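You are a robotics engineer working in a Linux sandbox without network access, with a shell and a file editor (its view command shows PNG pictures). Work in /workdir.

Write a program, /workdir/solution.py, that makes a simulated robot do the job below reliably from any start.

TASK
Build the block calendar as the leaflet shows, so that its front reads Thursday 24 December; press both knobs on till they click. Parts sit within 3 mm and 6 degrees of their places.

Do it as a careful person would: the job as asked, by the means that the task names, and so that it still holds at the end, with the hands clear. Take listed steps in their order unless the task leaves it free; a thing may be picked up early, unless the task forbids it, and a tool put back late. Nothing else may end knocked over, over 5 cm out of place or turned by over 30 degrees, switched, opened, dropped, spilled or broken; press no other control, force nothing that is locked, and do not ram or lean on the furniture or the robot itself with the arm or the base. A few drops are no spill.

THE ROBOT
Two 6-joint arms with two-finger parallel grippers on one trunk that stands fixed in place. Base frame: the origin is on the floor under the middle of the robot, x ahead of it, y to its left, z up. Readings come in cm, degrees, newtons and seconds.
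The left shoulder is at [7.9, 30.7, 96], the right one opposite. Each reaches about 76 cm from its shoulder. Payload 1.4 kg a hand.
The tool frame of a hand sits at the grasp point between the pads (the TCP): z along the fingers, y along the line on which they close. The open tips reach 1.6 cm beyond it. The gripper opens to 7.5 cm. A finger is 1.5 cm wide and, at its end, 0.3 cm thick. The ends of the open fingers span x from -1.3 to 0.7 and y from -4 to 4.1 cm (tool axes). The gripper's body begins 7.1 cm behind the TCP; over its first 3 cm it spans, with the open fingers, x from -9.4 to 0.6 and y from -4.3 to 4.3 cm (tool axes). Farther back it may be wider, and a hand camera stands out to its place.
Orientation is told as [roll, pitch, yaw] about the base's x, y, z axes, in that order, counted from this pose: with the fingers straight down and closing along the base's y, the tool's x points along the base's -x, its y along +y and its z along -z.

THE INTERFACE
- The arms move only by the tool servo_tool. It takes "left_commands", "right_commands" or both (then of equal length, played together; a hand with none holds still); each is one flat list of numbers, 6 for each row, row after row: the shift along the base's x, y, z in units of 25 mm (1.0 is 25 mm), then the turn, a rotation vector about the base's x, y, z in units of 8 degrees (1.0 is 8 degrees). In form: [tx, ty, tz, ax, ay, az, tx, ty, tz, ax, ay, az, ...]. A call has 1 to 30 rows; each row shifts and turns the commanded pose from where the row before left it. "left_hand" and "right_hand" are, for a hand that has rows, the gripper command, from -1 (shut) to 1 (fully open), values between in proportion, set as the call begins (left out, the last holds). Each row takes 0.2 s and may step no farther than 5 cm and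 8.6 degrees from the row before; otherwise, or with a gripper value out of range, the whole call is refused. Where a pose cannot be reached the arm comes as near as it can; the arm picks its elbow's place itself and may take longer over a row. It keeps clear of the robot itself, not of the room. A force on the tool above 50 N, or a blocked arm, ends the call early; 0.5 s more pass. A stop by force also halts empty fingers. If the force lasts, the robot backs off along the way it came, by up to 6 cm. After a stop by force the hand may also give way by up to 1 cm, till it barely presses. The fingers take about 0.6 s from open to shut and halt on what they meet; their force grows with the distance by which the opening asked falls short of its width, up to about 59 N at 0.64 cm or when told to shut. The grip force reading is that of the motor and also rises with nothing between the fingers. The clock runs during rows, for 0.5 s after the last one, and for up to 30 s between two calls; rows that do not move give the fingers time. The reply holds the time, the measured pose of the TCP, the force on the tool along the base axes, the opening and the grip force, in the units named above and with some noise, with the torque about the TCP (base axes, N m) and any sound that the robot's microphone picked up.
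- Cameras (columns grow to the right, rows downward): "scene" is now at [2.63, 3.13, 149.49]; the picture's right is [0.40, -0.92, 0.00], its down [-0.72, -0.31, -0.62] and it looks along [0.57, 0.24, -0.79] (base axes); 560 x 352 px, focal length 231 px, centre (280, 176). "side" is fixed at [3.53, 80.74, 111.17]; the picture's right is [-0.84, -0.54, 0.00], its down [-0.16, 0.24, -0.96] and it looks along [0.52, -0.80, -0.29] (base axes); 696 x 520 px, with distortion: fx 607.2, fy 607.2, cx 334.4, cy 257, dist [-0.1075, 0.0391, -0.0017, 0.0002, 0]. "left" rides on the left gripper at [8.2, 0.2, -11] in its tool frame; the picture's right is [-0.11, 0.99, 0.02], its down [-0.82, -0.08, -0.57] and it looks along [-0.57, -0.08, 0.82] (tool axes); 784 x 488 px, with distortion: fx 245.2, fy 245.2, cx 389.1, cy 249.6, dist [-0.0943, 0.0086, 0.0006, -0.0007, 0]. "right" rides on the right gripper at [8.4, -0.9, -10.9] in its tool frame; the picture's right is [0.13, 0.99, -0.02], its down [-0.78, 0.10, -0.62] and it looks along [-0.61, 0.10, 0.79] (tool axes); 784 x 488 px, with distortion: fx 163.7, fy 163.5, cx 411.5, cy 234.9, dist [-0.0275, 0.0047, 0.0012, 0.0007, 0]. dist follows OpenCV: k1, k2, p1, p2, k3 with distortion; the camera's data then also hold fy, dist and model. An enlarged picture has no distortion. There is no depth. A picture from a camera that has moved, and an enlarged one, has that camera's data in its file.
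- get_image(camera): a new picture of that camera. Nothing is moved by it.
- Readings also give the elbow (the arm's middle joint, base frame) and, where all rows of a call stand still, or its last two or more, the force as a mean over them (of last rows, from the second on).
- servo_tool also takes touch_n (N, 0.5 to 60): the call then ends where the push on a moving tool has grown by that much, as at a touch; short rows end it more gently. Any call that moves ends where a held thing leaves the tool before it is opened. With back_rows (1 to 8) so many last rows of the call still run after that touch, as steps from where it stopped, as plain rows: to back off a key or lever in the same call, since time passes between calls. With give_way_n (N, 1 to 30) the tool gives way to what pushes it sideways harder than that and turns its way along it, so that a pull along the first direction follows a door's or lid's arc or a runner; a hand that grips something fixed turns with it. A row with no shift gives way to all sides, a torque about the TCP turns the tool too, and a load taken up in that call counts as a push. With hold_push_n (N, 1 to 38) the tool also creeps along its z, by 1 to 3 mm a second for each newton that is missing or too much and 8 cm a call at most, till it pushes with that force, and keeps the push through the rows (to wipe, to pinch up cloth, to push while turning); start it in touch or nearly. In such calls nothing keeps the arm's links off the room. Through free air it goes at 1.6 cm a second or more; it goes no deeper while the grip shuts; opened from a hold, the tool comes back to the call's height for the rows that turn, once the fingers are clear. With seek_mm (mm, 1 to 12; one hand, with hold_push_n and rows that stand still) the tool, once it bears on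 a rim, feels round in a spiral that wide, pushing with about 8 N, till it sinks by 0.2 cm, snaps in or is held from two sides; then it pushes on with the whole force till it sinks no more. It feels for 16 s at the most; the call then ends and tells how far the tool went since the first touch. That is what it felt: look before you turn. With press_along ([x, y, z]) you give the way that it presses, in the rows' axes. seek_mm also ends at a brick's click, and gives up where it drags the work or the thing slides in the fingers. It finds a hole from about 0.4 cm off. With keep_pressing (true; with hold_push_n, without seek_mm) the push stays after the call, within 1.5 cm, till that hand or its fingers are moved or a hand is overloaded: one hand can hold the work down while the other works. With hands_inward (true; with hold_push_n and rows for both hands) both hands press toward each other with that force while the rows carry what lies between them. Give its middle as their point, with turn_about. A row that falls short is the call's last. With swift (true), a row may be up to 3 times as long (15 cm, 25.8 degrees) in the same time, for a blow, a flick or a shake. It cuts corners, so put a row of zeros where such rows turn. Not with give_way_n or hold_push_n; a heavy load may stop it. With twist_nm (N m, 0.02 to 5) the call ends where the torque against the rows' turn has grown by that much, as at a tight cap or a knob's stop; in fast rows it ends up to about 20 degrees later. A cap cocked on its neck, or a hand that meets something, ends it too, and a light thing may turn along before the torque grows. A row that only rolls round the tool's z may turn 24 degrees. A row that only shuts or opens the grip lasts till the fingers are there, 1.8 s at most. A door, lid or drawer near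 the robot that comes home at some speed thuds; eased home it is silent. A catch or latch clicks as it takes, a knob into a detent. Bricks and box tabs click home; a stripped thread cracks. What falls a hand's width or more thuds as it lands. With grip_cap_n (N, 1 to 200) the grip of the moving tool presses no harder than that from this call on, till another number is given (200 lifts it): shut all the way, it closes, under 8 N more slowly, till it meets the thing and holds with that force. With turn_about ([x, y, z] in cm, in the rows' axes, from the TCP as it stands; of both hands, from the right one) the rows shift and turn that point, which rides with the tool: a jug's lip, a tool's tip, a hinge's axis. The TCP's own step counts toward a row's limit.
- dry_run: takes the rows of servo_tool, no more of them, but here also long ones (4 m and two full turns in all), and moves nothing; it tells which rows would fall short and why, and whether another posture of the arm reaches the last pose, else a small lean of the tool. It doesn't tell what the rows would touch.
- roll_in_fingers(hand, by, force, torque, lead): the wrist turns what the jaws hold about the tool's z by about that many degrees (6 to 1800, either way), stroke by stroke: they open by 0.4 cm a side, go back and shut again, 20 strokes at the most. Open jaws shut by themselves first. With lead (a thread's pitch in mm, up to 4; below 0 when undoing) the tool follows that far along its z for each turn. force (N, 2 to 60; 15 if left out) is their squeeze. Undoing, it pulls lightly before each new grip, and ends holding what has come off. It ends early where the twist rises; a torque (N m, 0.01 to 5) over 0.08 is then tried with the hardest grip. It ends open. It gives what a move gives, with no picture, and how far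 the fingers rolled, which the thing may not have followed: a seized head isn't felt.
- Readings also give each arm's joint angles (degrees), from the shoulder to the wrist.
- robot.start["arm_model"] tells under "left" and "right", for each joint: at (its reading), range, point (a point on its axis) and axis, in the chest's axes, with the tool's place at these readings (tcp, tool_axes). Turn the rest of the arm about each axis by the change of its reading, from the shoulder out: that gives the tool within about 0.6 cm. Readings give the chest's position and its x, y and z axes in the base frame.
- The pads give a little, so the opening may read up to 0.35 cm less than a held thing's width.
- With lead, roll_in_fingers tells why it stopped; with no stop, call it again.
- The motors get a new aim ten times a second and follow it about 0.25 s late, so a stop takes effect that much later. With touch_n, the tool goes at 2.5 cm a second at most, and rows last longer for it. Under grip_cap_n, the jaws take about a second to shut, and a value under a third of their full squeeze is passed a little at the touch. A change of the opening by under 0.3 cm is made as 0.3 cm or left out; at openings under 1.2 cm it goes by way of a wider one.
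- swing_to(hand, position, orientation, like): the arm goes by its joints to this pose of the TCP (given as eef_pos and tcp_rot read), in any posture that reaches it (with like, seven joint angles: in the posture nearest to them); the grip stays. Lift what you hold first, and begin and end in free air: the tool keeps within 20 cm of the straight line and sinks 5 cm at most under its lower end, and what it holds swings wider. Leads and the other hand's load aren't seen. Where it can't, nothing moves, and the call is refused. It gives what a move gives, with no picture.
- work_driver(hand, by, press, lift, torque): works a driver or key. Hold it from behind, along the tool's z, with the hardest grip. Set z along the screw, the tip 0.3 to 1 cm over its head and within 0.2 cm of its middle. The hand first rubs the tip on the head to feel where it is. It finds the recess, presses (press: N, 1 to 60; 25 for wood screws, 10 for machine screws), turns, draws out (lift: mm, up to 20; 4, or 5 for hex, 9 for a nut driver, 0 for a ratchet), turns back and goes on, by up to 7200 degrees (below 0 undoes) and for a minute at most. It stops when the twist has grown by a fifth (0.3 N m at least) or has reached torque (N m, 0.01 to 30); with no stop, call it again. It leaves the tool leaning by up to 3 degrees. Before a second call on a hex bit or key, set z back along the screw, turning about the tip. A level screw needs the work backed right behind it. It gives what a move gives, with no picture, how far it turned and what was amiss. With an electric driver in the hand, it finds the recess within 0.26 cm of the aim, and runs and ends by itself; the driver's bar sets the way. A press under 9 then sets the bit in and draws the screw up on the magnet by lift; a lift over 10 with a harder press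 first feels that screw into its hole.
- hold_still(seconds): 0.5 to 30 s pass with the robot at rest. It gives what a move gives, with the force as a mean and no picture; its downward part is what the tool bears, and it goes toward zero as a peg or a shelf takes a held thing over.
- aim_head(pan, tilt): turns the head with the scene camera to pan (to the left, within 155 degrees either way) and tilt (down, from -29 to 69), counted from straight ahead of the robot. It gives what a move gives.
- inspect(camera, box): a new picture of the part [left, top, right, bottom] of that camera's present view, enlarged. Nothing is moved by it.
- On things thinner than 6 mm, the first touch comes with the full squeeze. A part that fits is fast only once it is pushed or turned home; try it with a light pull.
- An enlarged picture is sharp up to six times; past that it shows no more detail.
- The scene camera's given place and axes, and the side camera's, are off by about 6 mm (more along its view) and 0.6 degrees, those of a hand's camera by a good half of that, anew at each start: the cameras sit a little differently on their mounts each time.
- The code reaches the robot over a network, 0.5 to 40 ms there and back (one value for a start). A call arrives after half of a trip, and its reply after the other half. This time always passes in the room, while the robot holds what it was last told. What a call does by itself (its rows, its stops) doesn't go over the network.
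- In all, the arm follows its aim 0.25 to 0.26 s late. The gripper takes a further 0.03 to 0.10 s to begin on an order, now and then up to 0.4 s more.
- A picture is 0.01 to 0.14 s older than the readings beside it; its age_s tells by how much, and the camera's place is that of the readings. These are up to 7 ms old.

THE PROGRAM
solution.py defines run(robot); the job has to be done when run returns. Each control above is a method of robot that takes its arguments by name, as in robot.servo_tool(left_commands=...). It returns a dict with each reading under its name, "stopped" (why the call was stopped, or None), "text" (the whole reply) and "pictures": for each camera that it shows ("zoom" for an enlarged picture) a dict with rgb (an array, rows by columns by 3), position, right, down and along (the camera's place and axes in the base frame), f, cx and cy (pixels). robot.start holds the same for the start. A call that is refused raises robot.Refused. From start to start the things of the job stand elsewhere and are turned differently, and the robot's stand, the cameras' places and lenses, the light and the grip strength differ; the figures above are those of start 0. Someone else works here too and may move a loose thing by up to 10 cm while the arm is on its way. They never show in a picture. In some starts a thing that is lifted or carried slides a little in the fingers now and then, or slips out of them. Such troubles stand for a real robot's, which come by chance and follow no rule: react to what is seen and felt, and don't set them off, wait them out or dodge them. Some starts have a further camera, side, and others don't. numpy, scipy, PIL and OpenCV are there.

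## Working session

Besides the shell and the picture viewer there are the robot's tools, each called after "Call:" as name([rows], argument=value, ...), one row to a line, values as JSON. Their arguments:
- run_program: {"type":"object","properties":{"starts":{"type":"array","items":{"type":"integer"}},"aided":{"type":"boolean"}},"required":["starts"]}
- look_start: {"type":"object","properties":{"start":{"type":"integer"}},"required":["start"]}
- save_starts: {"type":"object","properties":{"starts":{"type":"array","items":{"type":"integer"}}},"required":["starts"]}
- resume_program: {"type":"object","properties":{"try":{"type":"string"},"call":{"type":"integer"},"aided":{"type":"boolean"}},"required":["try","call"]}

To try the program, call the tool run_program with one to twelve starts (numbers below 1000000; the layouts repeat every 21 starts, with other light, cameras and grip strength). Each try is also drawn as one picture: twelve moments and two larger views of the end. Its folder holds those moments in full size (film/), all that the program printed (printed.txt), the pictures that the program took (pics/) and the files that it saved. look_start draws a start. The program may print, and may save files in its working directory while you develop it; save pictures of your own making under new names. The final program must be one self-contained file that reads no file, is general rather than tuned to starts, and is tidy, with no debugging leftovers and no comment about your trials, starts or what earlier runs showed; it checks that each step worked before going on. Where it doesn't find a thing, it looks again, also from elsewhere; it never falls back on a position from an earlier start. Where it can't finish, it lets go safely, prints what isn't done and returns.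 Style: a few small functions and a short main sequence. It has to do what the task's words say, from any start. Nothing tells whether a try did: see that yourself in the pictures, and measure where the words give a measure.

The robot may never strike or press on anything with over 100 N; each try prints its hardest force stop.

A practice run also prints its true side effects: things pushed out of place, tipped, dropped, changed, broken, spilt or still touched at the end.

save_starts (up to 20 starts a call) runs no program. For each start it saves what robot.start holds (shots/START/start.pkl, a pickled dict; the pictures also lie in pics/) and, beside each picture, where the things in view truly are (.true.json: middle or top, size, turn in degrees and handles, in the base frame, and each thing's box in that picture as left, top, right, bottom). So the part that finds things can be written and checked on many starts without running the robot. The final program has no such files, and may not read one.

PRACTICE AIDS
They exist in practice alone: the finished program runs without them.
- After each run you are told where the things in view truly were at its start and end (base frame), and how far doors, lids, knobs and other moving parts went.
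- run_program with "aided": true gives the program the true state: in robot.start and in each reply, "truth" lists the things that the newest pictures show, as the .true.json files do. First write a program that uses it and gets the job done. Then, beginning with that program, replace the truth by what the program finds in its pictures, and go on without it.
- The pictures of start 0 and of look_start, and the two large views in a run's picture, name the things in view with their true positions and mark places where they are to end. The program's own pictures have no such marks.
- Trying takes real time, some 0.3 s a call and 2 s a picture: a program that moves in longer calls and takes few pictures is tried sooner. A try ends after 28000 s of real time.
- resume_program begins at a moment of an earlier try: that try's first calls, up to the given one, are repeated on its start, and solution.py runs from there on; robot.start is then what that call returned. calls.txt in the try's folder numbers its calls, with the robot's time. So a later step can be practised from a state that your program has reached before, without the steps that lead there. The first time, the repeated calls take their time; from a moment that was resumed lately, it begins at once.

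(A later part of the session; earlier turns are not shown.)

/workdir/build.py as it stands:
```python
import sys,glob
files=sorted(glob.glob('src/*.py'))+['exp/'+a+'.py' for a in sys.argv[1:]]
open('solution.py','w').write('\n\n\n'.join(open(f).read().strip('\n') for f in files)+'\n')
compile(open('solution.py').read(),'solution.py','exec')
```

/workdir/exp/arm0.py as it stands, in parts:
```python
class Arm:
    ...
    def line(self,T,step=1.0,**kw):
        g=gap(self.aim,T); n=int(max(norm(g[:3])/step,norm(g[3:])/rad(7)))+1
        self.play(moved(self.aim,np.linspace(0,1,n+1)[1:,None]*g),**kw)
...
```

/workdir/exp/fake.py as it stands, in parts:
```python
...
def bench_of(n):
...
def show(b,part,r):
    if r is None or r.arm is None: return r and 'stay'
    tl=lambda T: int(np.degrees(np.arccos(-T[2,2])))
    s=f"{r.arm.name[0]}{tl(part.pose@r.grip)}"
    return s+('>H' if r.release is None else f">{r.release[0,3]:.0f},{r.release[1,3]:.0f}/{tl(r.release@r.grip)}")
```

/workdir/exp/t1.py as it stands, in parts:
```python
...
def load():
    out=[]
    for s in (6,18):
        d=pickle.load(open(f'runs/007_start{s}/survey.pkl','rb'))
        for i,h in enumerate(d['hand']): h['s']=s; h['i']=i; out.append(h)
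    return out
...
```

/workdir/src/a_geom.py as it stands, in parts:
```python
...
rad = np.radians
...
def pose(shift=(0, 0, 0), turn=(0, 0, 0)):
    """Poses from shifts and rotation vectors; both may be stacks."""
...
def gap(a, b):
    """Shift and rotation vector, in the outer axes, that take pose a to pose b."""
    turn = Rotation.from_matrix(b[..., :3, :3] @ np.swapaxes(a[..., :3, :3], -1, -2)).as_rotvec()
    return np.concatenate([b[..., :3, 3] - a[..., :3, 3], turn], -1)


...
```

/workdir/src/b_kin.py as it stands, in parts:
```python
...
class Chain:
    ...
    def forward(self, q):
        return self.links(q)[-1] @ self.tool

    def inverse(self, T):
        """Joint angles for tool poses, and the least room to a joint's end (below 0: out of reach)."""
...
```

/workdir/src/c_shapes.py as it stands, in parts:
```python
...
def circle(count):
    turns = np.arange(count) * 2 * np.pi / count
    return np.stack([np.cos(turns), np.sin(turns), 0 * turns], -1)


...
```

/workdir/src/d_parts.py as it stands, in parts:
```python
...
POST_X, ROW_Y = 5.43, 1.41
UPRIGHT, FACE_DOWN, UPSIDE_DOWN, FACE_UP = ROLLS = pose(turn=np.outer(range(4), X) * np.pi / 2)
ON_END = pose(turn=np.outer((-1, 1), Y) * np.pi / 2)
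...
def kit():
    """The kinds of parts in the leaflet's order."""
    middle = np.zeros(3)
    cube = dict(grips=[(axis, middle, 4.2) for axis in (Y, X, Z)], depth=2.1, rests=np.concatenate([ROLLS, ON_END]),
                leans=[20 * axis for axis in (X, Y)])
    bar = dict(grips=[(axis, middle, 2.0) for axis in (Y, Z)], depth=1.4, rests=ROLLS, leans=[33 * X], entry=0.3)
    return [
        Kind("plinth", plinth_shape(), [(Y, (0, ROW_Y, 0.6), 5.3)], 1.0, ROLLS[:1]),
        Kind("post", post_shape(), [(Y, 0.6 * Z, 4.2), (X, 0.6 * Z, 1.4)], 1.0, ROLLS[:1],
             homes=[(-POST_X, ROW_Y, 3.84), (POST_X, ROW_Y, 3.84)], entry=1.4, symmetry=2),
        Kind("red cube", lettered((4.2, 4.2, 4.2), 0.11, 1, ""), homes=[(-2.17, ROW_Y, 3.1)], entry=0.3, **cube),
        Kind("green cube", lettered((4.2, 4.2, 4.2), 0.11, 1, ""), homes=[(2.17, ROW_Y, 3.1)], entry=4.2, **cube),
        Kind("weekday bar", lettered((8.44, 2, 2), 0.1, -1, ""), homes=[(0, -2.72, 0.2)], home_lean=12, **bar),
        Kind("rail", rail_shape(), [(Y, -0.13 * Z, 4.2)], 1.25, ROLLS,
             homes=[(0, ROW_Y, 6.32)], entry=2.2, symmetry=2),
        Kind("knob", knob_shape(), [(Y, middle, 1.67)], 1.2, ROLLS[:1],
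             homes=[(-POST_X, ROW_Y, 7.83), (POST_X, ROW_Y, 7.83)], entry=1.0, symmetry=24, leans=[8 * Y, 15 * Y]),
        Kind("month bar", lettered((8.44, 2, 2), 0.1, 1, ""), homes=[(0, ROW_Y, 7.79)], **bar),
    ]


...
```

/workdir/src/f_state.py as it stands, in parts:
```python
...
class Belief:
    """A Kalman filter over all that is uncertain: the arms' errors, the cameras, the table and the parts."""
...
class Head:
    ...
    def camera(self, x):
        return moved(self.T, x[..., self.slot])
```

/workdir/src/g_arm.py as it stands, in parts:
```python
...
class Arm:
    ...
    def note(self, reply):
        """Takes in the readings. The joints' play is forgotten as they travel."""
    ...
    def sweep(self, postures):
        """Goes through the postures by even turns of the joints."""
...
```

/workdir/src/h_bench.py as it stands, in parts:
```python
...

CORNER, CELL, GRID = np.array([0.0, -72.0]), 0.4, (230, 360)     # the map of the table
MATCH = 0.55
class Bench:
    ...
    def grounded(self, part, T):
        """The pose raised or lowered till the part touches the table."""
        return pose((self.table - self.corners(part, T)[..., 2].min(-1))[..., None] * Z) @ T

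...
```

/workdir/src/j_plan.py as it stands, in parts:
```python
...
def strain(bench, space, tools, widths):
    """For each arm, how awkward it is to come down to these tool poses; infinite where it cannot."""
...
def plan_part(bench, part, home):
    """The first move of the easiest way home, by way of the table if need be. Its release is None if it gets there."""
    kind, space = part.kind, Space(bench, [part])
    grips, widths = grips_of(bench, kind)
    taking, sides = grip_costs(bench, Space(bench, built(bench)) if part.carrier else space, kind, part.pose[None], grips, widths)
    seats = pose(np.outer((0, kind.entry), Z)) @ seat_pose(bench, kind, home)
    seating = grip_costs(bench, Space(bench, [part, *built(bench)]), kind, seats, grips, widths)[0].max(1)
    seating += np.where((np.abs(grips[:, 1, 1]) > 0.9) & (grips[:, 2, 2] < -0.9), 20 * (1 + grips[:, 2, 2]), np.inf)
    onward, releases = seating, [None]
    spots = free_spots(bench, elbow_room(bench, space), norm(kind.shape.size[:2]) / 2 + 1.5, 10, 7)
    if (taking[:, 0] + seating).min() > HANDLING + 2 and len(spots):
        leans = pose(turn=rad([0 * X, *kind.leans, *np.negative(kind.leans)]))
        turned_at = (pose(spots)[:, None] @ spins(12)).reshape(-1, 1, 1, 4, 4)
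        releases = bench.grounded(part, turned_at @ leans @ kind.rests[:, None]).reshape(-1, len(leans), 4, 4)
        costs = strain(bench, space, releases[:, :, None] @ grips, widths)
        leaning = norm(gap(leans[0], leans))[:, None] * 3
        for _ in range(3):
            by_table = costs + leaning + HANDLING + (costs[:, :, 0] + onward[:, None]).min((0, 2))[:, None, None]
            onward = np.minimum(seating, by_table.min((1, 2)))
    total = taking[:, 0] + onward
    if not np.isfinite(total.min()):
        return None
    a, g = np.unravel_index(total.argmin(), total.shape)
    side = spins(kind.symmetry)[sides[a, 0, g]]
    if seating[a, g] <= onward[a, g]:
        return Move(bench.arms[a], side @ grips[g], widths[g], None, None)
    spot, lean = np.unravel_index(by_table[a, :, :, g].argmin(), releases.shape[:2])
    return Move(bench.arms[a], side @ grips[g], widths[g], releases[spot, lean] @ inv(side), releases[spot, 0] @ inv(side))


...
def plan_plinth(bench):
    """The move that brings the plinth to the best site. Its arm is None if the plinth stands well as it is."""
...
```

```bash
cd /workdir && sed -i 's/np.array(\[0.0, -72.0\]), 0.4, (230, 360)/np.array([0.0, -84.0]), 0.4, (230, 420)/' src/h_bench.py && cat > exp/p2.py <<'E'
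exec(open('/workdir/exp/fake.py').read())
for n in [int(a) for a in sys.argv[1:]] or range(20):
    b=bench_of(n); t=time.time(); m=plan_plinth(b); out=[str(show(b,b.plinth,m))]
    if m is None: b.plinth.T=b.grounded(b.plinth,pose((27,-5,0),-np.pi/2*Z))
    elif m.arm: b.plinth.T=m.rest
    for part in b.parts[1:]:
        home=[h for h in part.kind.homes if h not in [p.home for p in b.parts]][0]; s=part.kind.name[:3]+':'
        for _ in range(4):
            if part.T is None: s+='?'; break
            m=plan_part(b,part,home); s+=str(show(b,part,m)).split('>')[0]+' '
            if m is None: s+=f'@{part.pose[0,3]:.0f},{part.pose[1,3]:.0f}'
            if m is None or m.release is None: break
            part.T=m.rest
        part.T=pose(np.multiply(home,b.scale)); part.carrier=b.plinth; part.home=home; out.append(s.strip())
    print(n,' | '.join(out),f'{time.time()-t:.0f}s',flush=True)
E
python3 exp/p2.py
```

```text
0 l22>32,-7/22 | pos:l7 | pos:l0 | red:l22 r0 | gre:l0 | wee:r30 r0 | rai:None @69,-12 | kno:l29 r7 | kno:None @46,12 | mon:None @38,26 9s
1 l15>31,25/15 | pos:l0 | pos:l0 | red:l37 l0 | gre:r22 l0 | wee:None @62,-16 | rai:None @65,-5 | kno:r30 l0 | kno:r44 l7 | mon:None @51,30 11s
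2 r7>31,-5/7 | pos:l0 | pos:l7 | red:l7 l0 | gre:l30 r7 | wee:l0 | rai:None @60,9 | kno:l30 l7 | kno:None @53,48 | mon:None @29,44 11s<string>:38: RuntimeWarning: invalid value encountered in arccos
Traceback (most recent call last):
  File "/workdir/exp/p2.py", line 10, in <module>
    m=plan_part(b,part,home); s+=str(show(b,part,m)).split('>')[0]+' '
                                     ~~~~^^^^^^^^^^
  File "<string>", line 39, in show
  File "<string>", line 38, in <lambda>
ValueError: cannot convert float NaN to integer
```

```bash
cd /workdir && python3 - <<'E'
s=open('src/d_parts.py').read()
s=s.replace("""    bar = dict(grips=[(axis, middle, 2.0) for axis in (Y, Z)], depth=1.4, rests=ROLLS, leans=[33 * X], entry=0.3)""",
"""    bar = dict(grips=[(axis, x * X, 2.0) for axis in (Y, Z) for x in (0, -2.8, 2.8)], depth=1.4, rests=ROLLS,
               leans=[31 * X], entry=0.3)""")
s=s.replace("""[(Y, -0.13 * Z, 4.2)], 1.25""","""[(Y, (x, 0, 0.08), 4.2) for x in (0, -5, 5)], 1.25""")
s=s.replace("""[(Y, middle, 1.67)], 1.2, ROLLS[:1],""","""[(Y, middle, 1.67)], 1.2, np.array([UPRIGHT, *ON_END]),""")
s=s.replace("""[(Y, (0, ROW_Y, 0.6), 5.3)], 1.0""","""[(Y, (0, ROW_Y, 0.6), 5.3)], 1.0""")
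open('src/d_parts.py','w').write(s)
s=open('src/j_plan.py').read()
s=s.replace("""        costs = strain(bench, space, releases[:, :, None] @ grips, widths)
""","""        releases[:, 1:, 2, 3] += 0.2 * (kind.symmetry == 1)
        costs = strain(bench, space, releases[:, :, None] @ grips, widths)
""")
s=s.replace("""    onward, releases = seating, [None]""","""    seating[:, np.abs((grips @ pose(kind.depth * Z))[:, 0, 3]) > 1] = np.inf
    onward, releases = seating, [None]""")
s=s.replace("""    total = taking[:, 0] + onward
""","""    total = taking[:, 0] + onward + 0.2 * np.abs((grips @ pose(kind.depth * Z))[:, 0, 3])
""")
open('src/j_plan.py','w').write(s)
s=open('exp/fake.py').read()
s=s.replace("np.arccos(-T[2,2])","np.arccos(min(1,-T[2,2]))")
open('exp/fake.py','w').write(s)
E
export OMP_NUM_THREADS=1; (python3 exp/p2.py 0 1 2 3 4 5 6 7 8 9 > tmp/a.txt 2>&1 &  python3 exp/p2.py 10 11 12 13 14 15 16 17 18 19 > tmp/b.txt 2>&1; wait); cat tmp/a.txt tmp/b.txt
```

```text
0 l22>32,-7/22 | pos:l7 | pos:l0 | red:l22 r0 | gre:l0 | wee:r30 r0 | rai:r45 r7 | kno:l29 r7 | kno:l7 r30 r0 | mon:l0 r7 12s
1 l15>31,25/15 | pos:l0 | pos:l0 | red:l37 l0 | gre:r22 l0 | wee:None @62,-16 | rai:l45 l0 | kno:r30 l0 | kno:r44 l7 | mon:l0 l0 13s
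2 r7>31,-5/7 | pos:l0 | pos:l7 | red:l7 l0 | gre:l30 r7 | wee:l0 | rai:r45 r7 | kno:l30 l7 | kno:l15 r44 r0 | mon:l0 l0 14s
3 l7>30,-5/7 | pos:l0 | pos:l0 r0 | red:l52 l22 r7 | gre:l7 | wee:r7 l0 | rai:None @71,-13 | kno:l15 l30 l7 | kno:? | mon:l7 r0 13s
4 l0>30,-7/0 | pos:l0 | pos:l7 | red:l37 r0 | gre:l7 | wee:r22 | rai:r7 | kno:l30 r30 r7 | kno:l45 r30 r0 | mon:l22 l7 11s
5 r7>27,-1/7 | pos:l7 | pos:l7 | red:r14 l7 | gre:l22 | wee:l15 r7 | rai:r45 r7 | kno:l7 r30 r7 | kno:l37 r30 r7 | mon:None @62,-14 12s
6 l7>29,0/7 | pos:l30 l0 | pos:r37 l7 | red:r14 l0 | gre:l7 | wee:r0 | rai:r0 | kno:r44 r7 | kno:l45 l7 | mon:None @67,13 10s
7 None | pos:l7 | pos:l7 | red:l22 l0 | gre:l7 | wee:l0 r15 | rai:r14 | kno:r7 l30 l7 | kno:l22 r30 r0 | mon:l7 r0 13s
8 r7>27,1/7 | pos:l52 l7 | pos:l37 r0 | red:r37 l37 r0 | gre:l15 | wee:None @49,-14 | rai:r0 | kno:r44 l7 | kno:r44 r0 | mon:l45 l14 r0 16s
9 l7>27,1/7 | pos:r22 | pos:l22 | red:r22 l0 | gre:r7 | wee:r0 | rai:r7 | kno:r37 l7 | kno:r15 r29 r7 | mon:l7 r7 11s
10 r0>31,6/0 | pos:r15 | pos:l0 | red:r14 l7 | gre:r0 | wee:l0 | rai:r0 | kno:r30 l0 | kno:r30 r7 | mon:r7 l7 9s
11 l30>27,1/30 | pos:l0 | pos:l7 | red:l0 r0 | gre:r30 l0 | wee:r0 | rai:l7 | kno:l14 l44 l0 | kno:r44 r0 | mon:l14 r7 12s
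12 r22>27,1/22 | pos:l37 r7 | pos:l7 | red:l22 l0 | gre:r15 l7 | wee:r7 | rai:r22 | kno:r7 l30 l0 | kno:None @66,-3 | mon:l7 r7 14s
13 r22>28,0/22 | pos:l7 | pos:l7 | red:r15 l0 | gre:l0 | wee:r7 | rai:r7 | kno:r44 l7 | kno:l30 l7 | mon:l14 r7 10s
14 l0>31,5/0 | pos:l0 | pos:l37 r0 | red:l0 r0 | gre:l7 | wee:l7 | rai:r22 | kno:r30 l0 | kno:r44 l7 | mon:r14 r0 9s
15 r30>26,-0/30 | pos:l0 | pos:l7 | red:l37 r7 | gre:l0 | wee:None @36,-7 | rai:l45 l7 | kno:r15 l30 l0 | kno:l7 r30 r7 | mon:l7 r0 12s
16 r7>27,-1/7 | pos:l30 r7 | pos:r52 r7 | red:l7 r0 | gre:r7 r0 | wee:None @49,-41 | rai:r45 r7 | kno:None @67,1 | kno:r22 l30 r0 | mon:l0 l7 15s
17 r15>27,1/15 | pos:l0 | pos:l7 | red:l37 r7 | gre:l45 r7 | wee:None @38,-21 | rai:r37 r7 | kno:l16 l30 l0 | kno:None @60,3 | mon:l14 r7 14s
18 l7>31,-6/7 | pos:l0 | pos:l7 | red:l14 r0 | gre:r7 | wee:r0 | rai:None @58,-19 | kno:l44 r7 | kno:l22 r30 r7 | mon:l7 r7 11s
19 None | pos:l15 | pos:l7 | red:r14 l0 | gre:l7 | wee:None @41,-1 | rai:None @68,-11 | kno:r45 l7 | kno:r44 r0 | mon:r30 l14 r0 12s
```

```bash
cd /workdir && python3 build.py aided dev && echo built
```

```text
built
```

Call:
run_program(starts=[14], aided=true)

```text
start 14: the program ran to its end; ended at 574 s after 574 calls; force stops 1, the hardest at 53 N; side effects: cal knob0 is still touched; cal shelf is still touched; picture: runs/014_start14/film.png
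truly, at the start (base frame, cm): calendar plinth middle [49.6, 16.4, 76.1], turned -116.0 degrees; red number cube middle [48.1, 44.3, 76.9], turned -79.0 degrees; green number cube middle [47.4, 3.8, 76.9], turned -5.0 degrees; weekday bar middle [35.9, 19.4, 75.8], turned -130.0 degrees; month bar middle [42.6, -6.4, 75.8], turned -105.0 degrees; side post middle [42.8, 35.0, 78.7], turned 109.0 degrees; side post middle [59.1, 0.1, 78.7], turned -111.0 degrees; top rail middle [57.4, -11.5, 75.5], turned -35.0 degrees; red knob middle [30.7, -9.4, 75.6], turned -50.0 degrees; red knob middle [36.9, -24.4, 75.6], turned -156.0 degrees; post holder middle [54.4, 35.0, 77.4], turned -135.0 degrees
truly, at the end (base frame, cm): calendar plinth middle [31.1, 5.0, 76.1], turned -44.0 degrees; red number cube middle [30.4, 7.5, 79.1], turned -44.0 degrees; green number cube middle [33.4, 4.5, 79.1], turned -44.0 degrees; weekday bar middle [29.2, 3.1, 76.2], turned -44.0 degrees; month bar middle [42.6, -6.4, 75.8], turned -105.0 degrees; side post middle [28.2, 9.7, 79.9], turned 136.0 degrees; side post middle [35.8, 2.2, 79.9], turned 135.0 degrees; top rail middle [32.9, 7.6, 83.7], turned 139.0 degrees; red knob middle [27.1, 10.7, 86.6], turned -52.0 degrees; red knob middle [36.9, -24.4, 75.6], turned -156.0 degrees; post holder middle [54.6, 34.9, 77.4], turned -135.0 degrees
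after the stop); the commanded pose is now the measured one']
Traceback (most recent call last):
  File "solution.py", line 1305, in run
  File "solution.py", line 1243, in run
  File "solution.py", line 1292, in g
  File "solution.py", line 1177, in seat
  File "solution.py", line 686, in glide
  File "solution.py", line 674, in shift
  File "solution.py", line 655, in send
<run_path>.Trouble: the left arm stopped: stopped in row 1 (left hand): the force on the tool passed its limit at 53 N (the readings are from after the stop); the commanded pose is now the measured one
CRASH
real time 485
```

```bash
cd /workdir && grep -v "True m0.[7-9]. sh.... chi. " runs/014_start14/log.txt | cut -c1-170 | head -190
```

```text
True [ 0.26 -0.55 -0.54  0.   -0.    0.  ]
True [ 0.35 -0.1   0.4   0.    0.    0.  ]
table 74.80343782840734 0.9871590539871054
> plan_plinth [] 0.7s at [49.6  16.5  76.08] up [-0.  0.  1.] left q [ 23.  54.  73.  53.  90. -93.] tilt 0.0 to [30.6  5. ] up [0. 0. 1.] yaw -45.0 tilt 0.0
> pick ['plinth'] call 18 t=12
> put_down ['left'] call 37 t=26
      v53 l plinth      True m0.87 sh0.92 chi18 [ 0.03  0.69 -0.07] [-0.5 -0.7 -0.2]
> plan_part ['post'] 0.5s at [42.75 35.19 78.75] up [-0.  0.  1.] left q [ -1.  34. 102.  44.  90. -72.] tilt 0.0 home
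> pick ['post'] call 53 t=39
> seat ['left'] call 69 t=50
   lower [-0.02  0.08 -1.37] [-1.   1.7  0.5] 0.38 []
   lower [-0.03  0.11 -1.02] [0.1 0.6 1.3] 0.52 []
   lower [-0.08  0.09 -0.5 ] [-1.1  0.   1.3] 0.5 []
   lower [-0.09  0.12 -0.28] [0.5 1.1 1.5] 0.53 []
   lower [-0.06  0.09 -0.12] [-1.   1.1  3.1] 0.62 []
   lower [-0.12  0.06 -0.1 ] [0.  0.6 5.5] 0.85 []
   lower [-0.08  0.09 -0.1 ] [ 0.9 -1.6  5.8] 1.1 []
   in place? post [-0.01  0.03 -0.08] [-0.1  -0.06  0.12]
   table 74.81046952169062 0.9913623336982214
> plan_part ['post'] 0.6s at [59.12 -0.11 78.74] up [0. 0. 1.] left q [31. 62. 57. 24. 96.  8.] tilt 38.0 to [ 35.4 -16.2] up [0. 0. 1.] yaw -150.0 tilt 38.0
> pick ['post'] call 100 t=77
> put_down ['left'] call 124 t=91
      v138 l post        True m0.73 sh1.00 chi27 [0.17 0.7  1.04] [-1.   0.5 -0.3]
> plan_part ['post'] 0.5s at [ 35.86 -16.77  78.69] up [ 0. -0.  1.] right q [ 25.  32. 105.  43.  90.  -6.] tilt 0.0 home
> pick ['post'] call 138 t=104
> seat ['right'] call 164 t=124
   lower [-0.15 -0.09 -1.38] [-1.6 -1.5  0.6] 0.22 []
   lower [-0.08 -0.11 -1.24] [ 0.  -0.4  2.1] 0.58 []
   lower [-0.08 -0.16 -0.65] [-0.7 -0.3  1. ] 0.49 []
   lower [-0.11 -0.15 -0.31] [-0.2 -1.8  1.6] 0.47 []
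   lower [-0.07 -0.11 -0.05] [-3.  -3.7  3. ] 0.46 []
   lower [-0.08 -0.11 -0.05] [1.5 0.4 3.4] 0.72 []
   lower [-0.05 -0.12 -0.02] [-1.8 -1.1  3.8] 0.93 []
   in place? post [ 0.03  0.   -0.06] [ 0.19  0.1  -0.16]
   table 74.72316448682817 0.9900271547815773
> plan_part ['red cube'] 2.7s at [47.91 44.53 76.8 ] up [ 0. -1. -0.] left q [-15.  46.  83.  49. 112.  86.] tilt 22.0 to [ 47.8 -26.6] up [ 0.   -0.34  0.94] yaw -150.0 
> pick ['red cube'] call 199 t=161
> put_down ['left'] call 220 t=180
      v222 l red cube    True m0.96 sh0.77 chi32 [-0.01 -0.17  0.03] [ 0.1  0.2 -0.2]
      v230 l red cube    True m0.81 sh0.96 chi12 [-0.7   0.7  -0.34] [-6.3  2.1 -1.8]
> plan_part ['red cube'] 0.5s at [ 47.39 -25.94  76.81] up [ 0. -0.  1.] right q [  9.  50.  77.  53.  90. -28.] tilt 0.0 home
> pick ['red cube'] call 230 t=194
> seat ['right'] call 246 t=212
      v248 r post        None m0.99 sh0.13 chi1 [ 0.04 -0.04 -0.01] [0.5 0.5 0. ]
   lower [-0.05 -0.03 -0.43] [ 0.5  2.3 -0.1] 0.24 []
   lower [-0.06 -0.01 -0.42] [ 0.5 -1.   0.7] 0.47 []
   lower [-0.05 -0.02 -0.4 ] [ 0.1 -1.2  0.1] 0.7 []
   lower [-0.13 -0.27 -0.39] [0.1 1.  0.6] 0.94 []
   in place? red cube [ 0.06 -0.09 -0.11] [-2.52  2.81 -0.98]
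   table 74.77831176829842 0.9903614556443662
> plan_part ['green cube'] 0.5s at [47.22  3.82 76.86] up [-0.  0.  1.] left q [31. 61. 55. 57. 93. 26.] tilt 7.0 home
> pick ['green cube'] call 300 t=256
> seat ['left'] call 325 t=276
   lower [-0.02  0.12 -4.37] [ 3.  -3.  -0.1] 0.48 []
   lower [-0.11  0.15 -4.17] [ 2.7 -2.3  0.7] 0.78 []
   lower [-0.11  0.07 -3.74] [ 1.4 -2.   0.6] 0.86 []
   lower [-0.14  0.17 -3.62] [ 0.7 -1.1  1.3] 1.24 []
   in place? green cube [0.08 0.05 0.01] [-0.22  0.24 -0.07]
   table 74.78123257455155 0.9899408270088155
> plan_part ['weekday bar'] 0.5s at [35.62 19.47 75.77] up [0. 0. 1.] left q [  23.   26.  124.   32.   83. -107.] tilt 8.0 home
> pick ['weekday bar'] call 374 t=319
> seat ['left'] call 391 t=332
      v399 l post        None m0.99 sh0.11 chi0 [ 0.   -0.03  0.  ] [-0.4  0.  -0.2]
      v401 l post        None m0.99 sh0.14 chi0 [-0.01 -0.04  0.01] [-0.5  0.1 -0.1]
      v402 l post        None m0.99 sh0.14 chi0 [-0.01 -0.04  0.01] [-0.5  0.  -0.2]
      v410 l post        None m0.99 sh0.13 chi0 [-0.   -0.04  0.01] [-0.4  0.2 -0.2]
      v418 l post        None m0.99 sh0.11 chi0 [-0.01 -0.03  0.01] [-0.4  0.1 -0.2]
   lower [ 0.  -0.1 -0.5] [ 1.  -2.6 -0.3] 0.2 []
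   lower [-0.02  0.01 -0.34] [ 2.6 -2.6 -0.2] 0.29 []
   lower [-0.04  0.05 -0.28] [ 1.5 -1.5 -0.2] 0.48 []
   lower [ 0.02 -0.   -0.11] [-0.1 -0.6  0.5] 0.56 []
   lower [ 0.05  0.01 -0.1 ] [0.  0.1 1. ] 0.8 []
   lower [ 0.03  0.07 -0.07] [-0.4 -0.4  2.5] 1.02 []
      v429 l red cube    True m0.93 sh0.61 chi14 [-0.19 -0.01 -0.07] [-0.2 -2.  -2.5]
   in place? weekday bar [ 0.03 -0.02  0.06] [-0.94 -0.41  0.06]
   table 74.77563231731894 0.9895826287664112
> plan_part ['rail'] 0.6s at [ 57.28 -11.61  75.49] up [-0. -0.  1.] right q [ 22.  68.  46.  53. 109.  55.] tilt 22.0 home
> pick ['rail'] call 429 t=367
> seat ['right'] call 450 t=383
   lower [-0.13 -0.29 -2.35] [ 0.1 -0.3  0.7] 0.36 []
   lower [-0.12 -0.25 -2.14] [0.  0.2 2.9] 0.65 []
   lower [-0.11 -0.28 -2.14] [1.7 2.3 6.9] 1.14 []
      v479 r rail        False m0.54 sh0.94 chi17 [-0.39  0.21 -0.18] [ 5.3  0.6 -1.4]
   in place? rail [0.01 0.07 0.19] [ 0.14 -0.27 -0.  ]
   table 74.77310638487133 0.9891262261755519
> plan_part ['knob'] 0.8s at [30.36 -9.55 75.61] up [-1. -0.  0.] right q [ 18.  43. 111.  39.  63.  64.] tilt 30.0 to [24.2 -0.6] up [-0.26  0.    0.97] yaw 120.0 tilt 4
> pick ['knob'] call 479 t=408
> put_down ['right'] call 500 t=421
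> plan_part ['knob'] 0.5s at [24.16 -0.98 75.79] up [-0.  0.  1.] left q [60. 42. 97. 41. 90. -0.] tilt 0.0 home
> pick ['knob'] call 518 t=436
> seat ['left'] call 544 t=452
      v546 l rail        False m0.54 sh0.53 chi5 [0.25 0.14 0.09] [2.  0.4 0.4]
      v550 l rail        False m0.53 sh0.49 chi7 [0.24 0.27 0.06] [-1.9  0.4  0. ]
      v550 l post        None m0.95 sh0.10 chi0 [-0.01 -0.04  0.01] [-0.5  0.   0. ]
      v554 l rail        False m0.53 sh0.47 chi7 [0.29 0.17 0.16] [-0.5  2.1  1.3]
      v554 l post        None m0.93 sh0.10 chi1 [-0.03 -0.06  0.01] [-0.7 -0.   0. ]
      v558 l rail        False m0.50 sh0.44 chi12 [0.33 0.32 0.07] [-2.6  1.   0.1]
      v558 l post        None m0.92 sh0.10 chi1 [-0.03 -0.07  0.02] [-0.9  0.   0. ]
      v563 l rail        False m0.54 sh0.42 chi8 [ 0.26  0.27 -0.11] [-0.7  1.5 -0.7]
      v563 l post        None m0.89 sh0.15 chi9 [-0.05 -0.18  0.04] [-2.4  0.7  0.8]
      v571 l rail        False m0.53 sh0.54 chi32 [ 0.22 -0.53 -0.25] [-7.8 -0.9 -0.6]
      v571 l weekday bar True m0.96 sh0.32 chi10 [ 0.14 -0.09  0.01] [-0.7 -0.3 -0.5]
      v571 l post        None m0.94 sh0.15 chi10 [-0.03 -0.2   0.04] [-2.6  0.4  0.3]
      v572 l rail        False m0.53 sh0.48 chi14 [0.3  0.36 0.18] [-3.4  0.3 -0.5]
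      v572 l post        None m0.91 sh0.15 chi11 [-0.06 -0.21  0.04] [-2.8  0.6  0.6]
  !! 574 servo_tool stopped in row 1 (left hand): the force on the tool passed its limit at 53 N (the readings are from after the stop); the commanded pose is now the mea
Traceback (most recent call last):
  File "solution.py", line 1305, in run
    try: _run(Counted(robot))
         ~~~~^^^^^^^^^^^^^^^^
  File "solution.py", line 1243, in run
    seat(bench,move.arm,home); in_place(bench,part); break
    ~~~~^^^^^^^^^^^^^^^^^^^^^
  File "solution.py", line 1292, in g
    r = f(bench, *a, **k)
  File "solution.py", line 1177, in seat
    arm.glide(holding_at(arm, goal(height)), 0.15 if height > entry + 1 else 0.07, 0.6)
    ~~~~~~~~~^^^^^^^^^^^^^^^^^^^^^^^^^^^^^^^^^^^^^^^^^^^^^^^^^^^^^^^^^^^^^^^^^^^^^^^^^^
  File "solution.py", line 686, in glide
    self.shift(0.8 * miss)
    ~~~~~~~~~~^^^^^^^^^^^^
  File "solution.py", line 674, in shift
    self.send(moved(self.aim, np.outer(np.arange(1, count + 1) / count, step)))
    ~~~~~~~~~^^^^^^^^^^^^^^^^^^^^^^^^^^^^^^^^^^^^^^^^^^^^^^^^^^^^^^^^^^^^^^^^^^
  File "solution.py", line 655, in send
    raise Trouble(f"the {self.name} arm stopped: {reply['stopped']}")
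<run_path>.Trouble: the left arm stopped: stopped in row 1 (left hand): the force on the tool passed its limit at 53 N (the readings are from after the stop); the command
CRASH
real time 485
```

View /workdir/runs/014_start14/film.png

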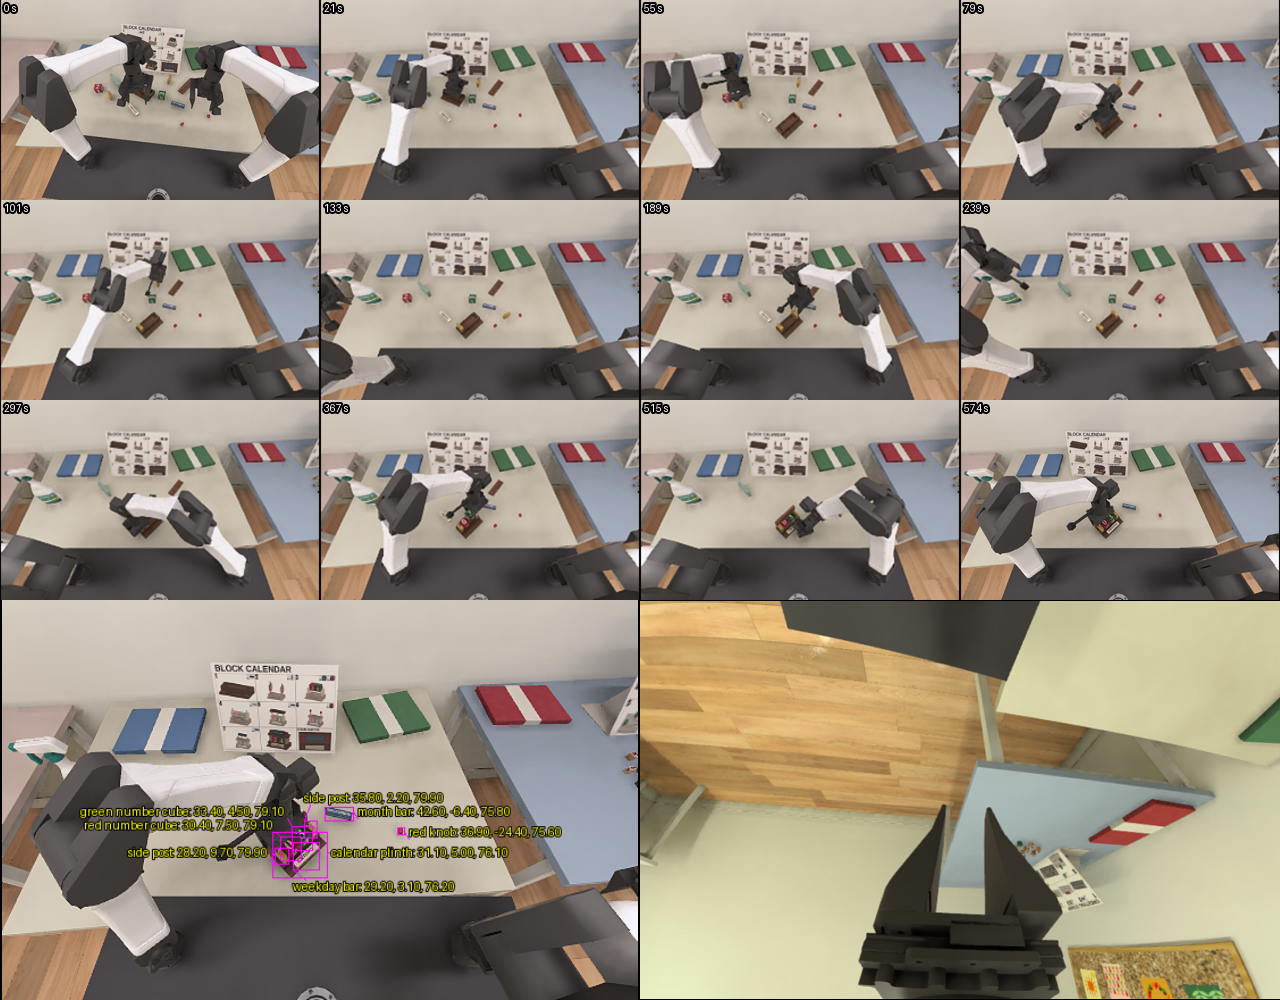

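```bash
cd /workdir
cat > exp/fric.py <<'E'
import pickle
def run(robot):
    b=Belief(); out=[]
    for name,y in(('left',5),('right',-5)):
        arm=Arm(robot,b,name)
        q0=arm.chain.inverse(pose((32,y*3,90),np.pi*Y))[0]
        arm.sweep([q0]); arm.aim=arm.read; cmd=arm.q.copy(); rng=np.random.default_rng(1); c0=cmd.copy()
        steps=[rad(.12)*np.ones(6)*s for s in [1]*18+[-1]*24+[1]*18]
        seq=list(cmd+np.cumsum(steps,0))+[c0+rad(.8)*rng.normal(size=6) for _ in range(90)]
        for c in seq:
            T=arm.chain.forward(c); row=gap(arm.aim,T)/np.repeat([2.5,rad(8)],3); arm.aim=T
            r=robot.servo_tool(**{name+'_commands':row.tolist()}); arm.note(r); q1=arm.q
            r2=r
            out.append((name,c-c0,q1-c0,r[name+'_joint angles'],r[name+'_ft_force'],r[name+'_moment'],c0))
        arm.sweep([np.append(0,PARKED[1:])])
    pickle.dump(out,open('fric.pkl','wb'))
E
python3 build.py fric && echo ok
```

```text
ok
```

Call:
run_program(starts=[11,1], aided=true)

```text
start 11: the program ran to its end; ended at 230 s after 304 calls; force stops 0; side effects: none; picture: runs/015_start11/film.png
truly, at the start (base frame, cm): 
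truly, at the end (base frame, cm): calendar plinth middle [54.1, 5.0, 75.2], turned -75.0 degrees; red number cube middle [47.5, 18.3, 75.9], turned -84.0 degrees; green number cube middle [58.2, -6.6, 75.9], turned -53.0 degrees; weekday bar middle [53.6, -14.7, 74.9], turned -72.0 degrees; month bar middle [48.1, 34.4, 74.9], turned -146.0 degrees; side post middle [39.8, 20.5, 77.7], turned -105.0 degrees; side post middle [40.4, 26.8, 77.7], turned 152.0 degrees; top rail middle [41.1, 5.2, 74.6], turned 108.0 degrees; red knob middle [54.6, 19.4, 74.7], turned 116.0 degrees; red knob middle [38.8, -28.1, 74.7], turned -122.0 degrees

start 1: the program ran to its end; ended at 228 s after 304 calls; force stops 0; side effects: none; picture: runs/015_start1/film.png
truly, at the start (base frame, cm): 
truly, at the end (base frame, cm):
```

```bash
cd /workdir && rm -f tmp/*.png; python3 -c "import matplotlib" 2>&1; cat > plot.py <<'E'
import numpy as np, cv2
COL=[(200,0,0),(0,0,220),(0,150,0),(150,0,150),(0,150,200)]
def panel(series,w=330,h=220,title='',dots=False,lim=None):
    im=np.full((h,w,3),255,np.uint8); P=np.concatenate([np.stack(s,1) for s in series]); lo,hi=(P.min(0),P.max(0)) if lim is None else map(np.array,lim)
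    f=lambda p:np.int32(np.stack([10+(p[...,0]-lo[0])/(hi[0]-lo[0])*(w-20),h-10-(p[...,1]-lo[1])/(hi[1]-lo[1])*(h-30)],-1))
    cv2.line(im,tuple(map(int,f(np.array([lo[0],0])))),tuple(map(int,f(np.array([hi[0],0])))),(200,200,200)); cv2.line(im,tuple(map(int,f(np.array([0,lo[1]])))),tuple(map(int,f(np.array([0,hi[1]])))),(200,200,200))
    for s,c in zip(series,COL):
        u=f(np.stack(s,1))
        if not dots: cv2.polylines(im,[u],False,c,1,cv2.LINE_AA)
        for p in u: cv2.circle(im,tuple(map(int,p)),1+dots,c,-1)
    cv2.putText(im,f'{title} x{lo[0]:.1f}..{hi[0]:.1f} y{lo[1]:.1f}..{hi[1]:.1f}',(4,12),0,.4,(0,0,0),1,cv2.LINE_AA); return im
def grid(rows,name='tmp/a.png'): cv2.imwrite(name,np.vstack([np.hstack(r) for r in rows]))
E
python3 - <<'E'
import pickle,numpy as np
from plot import *
d=pickle.load(open('runs/015_start11/fric.pkl','rb'))[:150]
c=np.degrees([x[1] for x in d]); q=np.degrees([x[2] for x in d]); n=np.arange(60)
r1=[panel([(n,c[:60,j]),(n,q[:60,j])],450,200,f'J{j+1}') for j in range(6)]
r2=[panel([(c[61:,j]-q[60:-1,j],q[61:,j]-q[60:-1,j])],450,300,f'J{j+1} dq vs e',True,((-3,-3),(3,3))) for j in range(6)]
grid([r1[:3],r1[3:],r2[:3],r2[3:]])
E
```

```text
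Traceback (most recent call last):
  File "<string>", line 1, in <module>
    import matplotlib
ModuleNotFoundError: No module named 'matplotlib'
```

View /workdir/tmp/a.png

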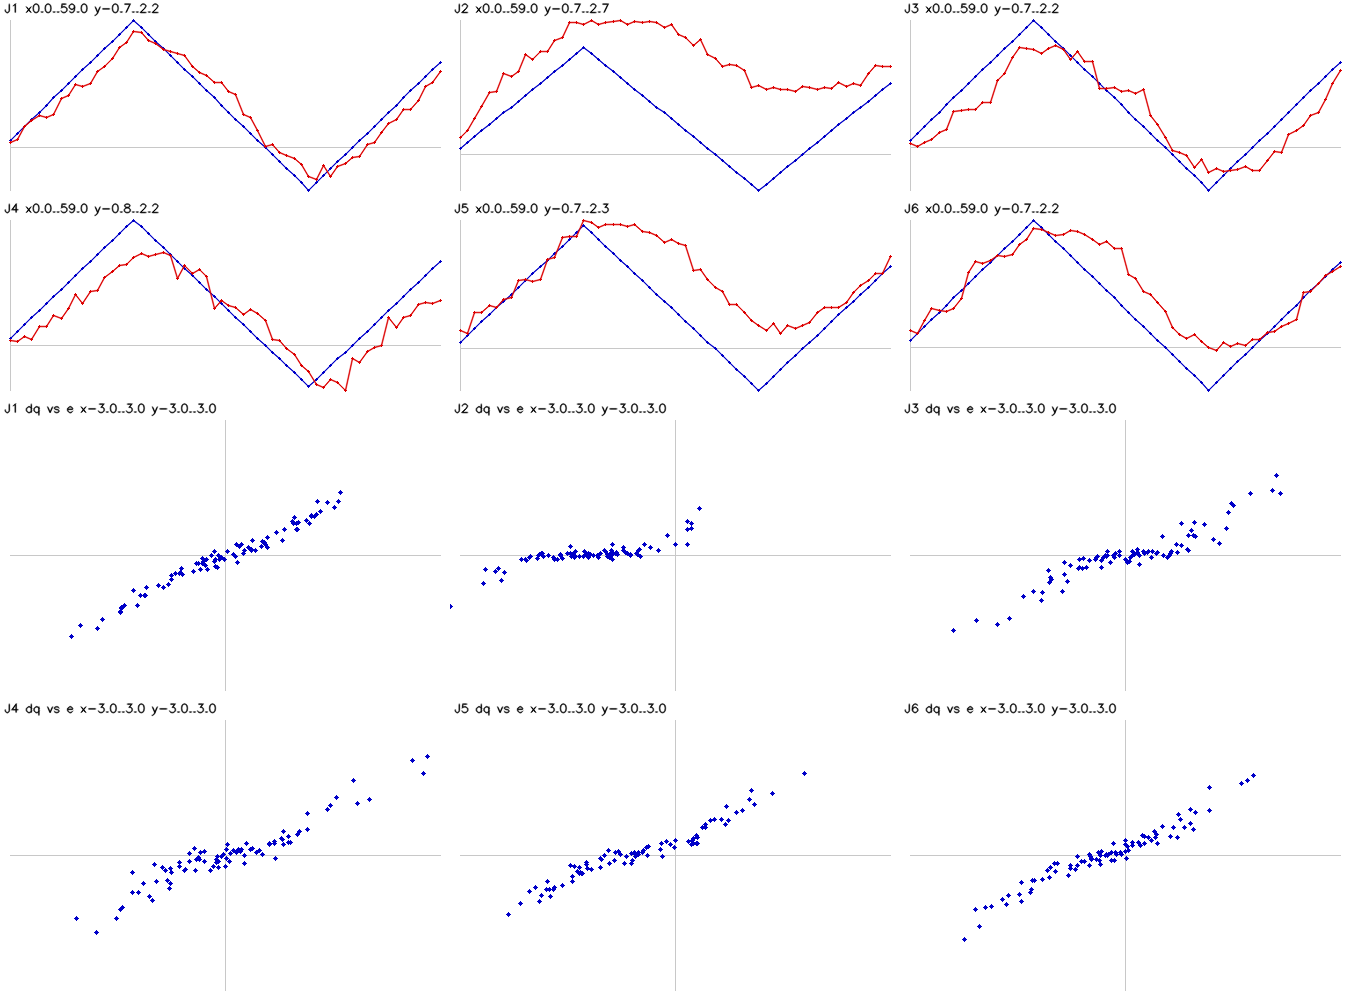

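```bash
cd /workdir && python3 - <<'E'
exec(open('exp/fake.py').read())
from scipy.optimize import least_squares
for st in (11,1):
  D=pickle.load(open(f'runs/015_start{st}/fric.pkl','rb')); b=bench_of(st)
  for a,d in enumerate((D[:150],D[150:])):
    c=np.degrees([x[1] for x in d]); q=np.degrees([x[2] for x in d]); ch=b.arms[a].chain; c0=d[0][6]
    J=gap(ch.forward(c0),ch.forward(c0+1e-4*np.eye(6))).T/1e-4
    tau=np.array([np.append(np.array(x[4])/100,x[5]) for x in d])@J
    out=[];R=[]
    for j in range(6):
        e=c[1:,j]-q[:-1,j]; dq=np.diff(q[:,j])
        f=lambda p:(e-p[0])-p[1]*np.tanh(((e-p[0])/p[1])*p[2]*(1+(abs(e-p[0])/p[1])**2*.5))-dq
        r=least_squares(f,[e.mean(),.5,.8]); R.append(r.fun)
        ee=c[:,j]-q[:,j]; k=np.polyfit(ee,tau[:,j],1)
        out.append([*r.x,r.fun.std(),k[0],np.std(tau[:,j]-np.polyval(k,ee))/abs(k[0]),-k[1]/k[0]])
    print(st,a,'rows: centre,halfwidth,flat,res,Nm/deg,noise deg,zero'); print(np.array(out).T); print('cart res',(rad(np.array(R).T)@J.T).std(0)[:3])
E
```

```text
11 0 rows: centre,halfwidth,flat,res,Nm/deg,noise deg,zero
[[ 0.03 -1.25  0.07  0.08 -0.56 -0.29]
 [ 0.28  0.82  0.49  0.44  0.48  0.36]
 [ 0.44  0.92  0.72  0.68  0.78  0.64]
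 [ 0.09  0.1   0.14  0.16  0.12  0.13]
 [-0.45 -0.22 -1.   -0.15 -0.02 -0.12]
 [ 0.37  1.43  0.67  3.46  4.37  0.47]
 [ 0.04 -0.87  0.23  0.56 -0.43 -0.33]]
cart res [0.08 0.06 0.06]
11 1 rows: centre,halfwidth,flat,res,Nm/deg,noise deg,zero
[[ 0.38  0.86 -0.57  0.48 -0.22  0.66]
 [ 0.25  0.8   0.55  0.48  0.42  0.33]
 [ 0.52  0.91  0.78  0.8   0.82  0.66]
 [ 0.12  0.1   0.13  0.14  0.12  0.14]
 [-0.41 -0.25 -0.97 -0.11 -0.03 -0.07]
 [ 0.4   1.35  0.69  4.57  3.69  0.79]
 [ 0.36  1.08 -0.54  0.46 -0.06  0.62]]
cart res [0.08 0.06 0.05]
1 0 rows: centre,halfwidth,flat,res,Nm/deg,noise deg,zero
[[-0.12 -0.89 -0.4   0.45  0.11 -0.38]
 [ 0.29  0.82  0.45  0.48  0.49  0.42]
 [ 0.59  0.89  0.74  0.76  0.8   0.77]
 [ 0.09  0.09  0.13  0.15  0.13  0.13]
 [-0.52 -0.23 -1.02  0.02  0.01 -0.09]
 [ 0.34  1.35  0.63 27.67  9.21  0.65]
 [-0.12 -0.5  -0.28 -2.24 -0.74 -0.43]]
cart res [0.07 0.05 0.05]
1 1 rows: centre,halfwidth,flat,res,Nm/deg,noise deg,zero
[[-0.26 -0.9   0.17  0.28  0.2  -0.56]
 [ 0.33  0.74  0.5   0.47  0.47  0.45]
 [ 0.64  0.91  0.74  0.67  0.86  0.73]
 [ 0.1   0.12  0.13  0.13  0.11  0.13]
 [-0.46 -0.19 -0.97 -0.06  0.03 -0.11]
 [ 0.38  1.71  0.7   7.96  4.36  0.55]
 [-0.29 -0.61  0.29  1.02 -0.28 -0.63]]
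cart res [0.07 0.05 0.06]
```

```bash
cd /workdir && python3 - <<'E'
exec(open('exp/fake.py').read())
W=np.array([.29,.8,.5,.47,.47,.39])
sets=[]
for st in (11,1):
  D=pickle.load(open(f'runs/015_start{st}/fric.pkl','rb')); b=bench_of(st)
  for a,d in enumerate((D[:150],D[150:])):
    ch=b.arms[a].chain; c0=d[0][6]
    sets.append((np.degrees([x[1] for x in d]),np.degrees([x[2] for x in d]),gap(ch.forward(c0),ch.forward(c0+1e-4*np.eye(6))).T/1e-4))
g=np.linspace(-6,6,2401)
def test(delta,lo,hi,ref,clip,W=W):
    R=[]
    for c,q,J in sets:
        s=np.zeros(6); r=[]
        for dc,dq in zip(np.diff(c,axis=0),np.diff(q,axis=0)):
            dl=np.broadcast_to(delta,6)
            pred=np.array([np.interp(s[j]+dc[j],g+W[j]*np.tanh(g/dl[j]),g) for j in range(6)])
            r.append(J@rad(dq-pred)); s=s+dc-dq
            s=np.clip(s+np.clip(abs(dq)/ref,lo,hi)*(W*np.tanh(dq/dl)-s),-clip*W,clip*W)
        R.append(np.array(r))
    R=np.array(R)[...,:3]*10; return np.sqrt((R[:,5:59]**2).mean((0,1))),np.sqrt((R[:,61:]**2).mean((0,1)))
for p in [(.15,.2,1,.5,1),(.15,.1,.5,1,1),(.15,.05,.3,1.5,1.3),(.15,.05,.15,2,2),(.2,.05,.3,1.5,1.3),(.25,.05,.3,1.5,1.3),(np.array([.3,.12,.22,.22,.17,.22]),.05,.3,1.5,1.3),(np.array([.3,.12,.22,.22,.17,.22]),.15,.5,1,1.2)]: print(p,*test(*p))
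E
```

```text
(0.15, 0.2, 1, 0.5, 1) [0.8  0.48 0.59] [0.99 0.81 0.8 ]
(0.15, 0.1, 0.5, 1, 1) [0.74 0.46 0.57] [0.92 0.73 0.75]
(0.15, 0.05, 0.3, 1.5, 1.3) [0.74 0.47 0.6 ] [0.86 0.67 0.7 ]
(0.15, 0.05, 0.15, 2, 2) [0.73 0.49 0.61] [0.83 0.66 0.68]
(0.2, 0.05, 0.3, 1.5, 1.3) [0.83 0.49 0.7 ] [0.87 0.68 0.74]
(0.25, 0.05, 0.3, 1.5, 1.3) [0.93 0.51 0.8 ] [0.88 0.69 0.79]
(array([0.3 , 0.12, 0.22, 0.22, 0.17, 0.22]), 0.05, 0.3, 1.5, 1.3) [0.89 0.47 0.6 ] [0.87 0.69 0.7 ]
(array([0.3 , 0.12, 0.22, 0.22, 0.17, 0.22]), 0.15, 0.5, 1, 1.2) [0.81 0.44 0.56] [0.89 0.72 0.74]
```

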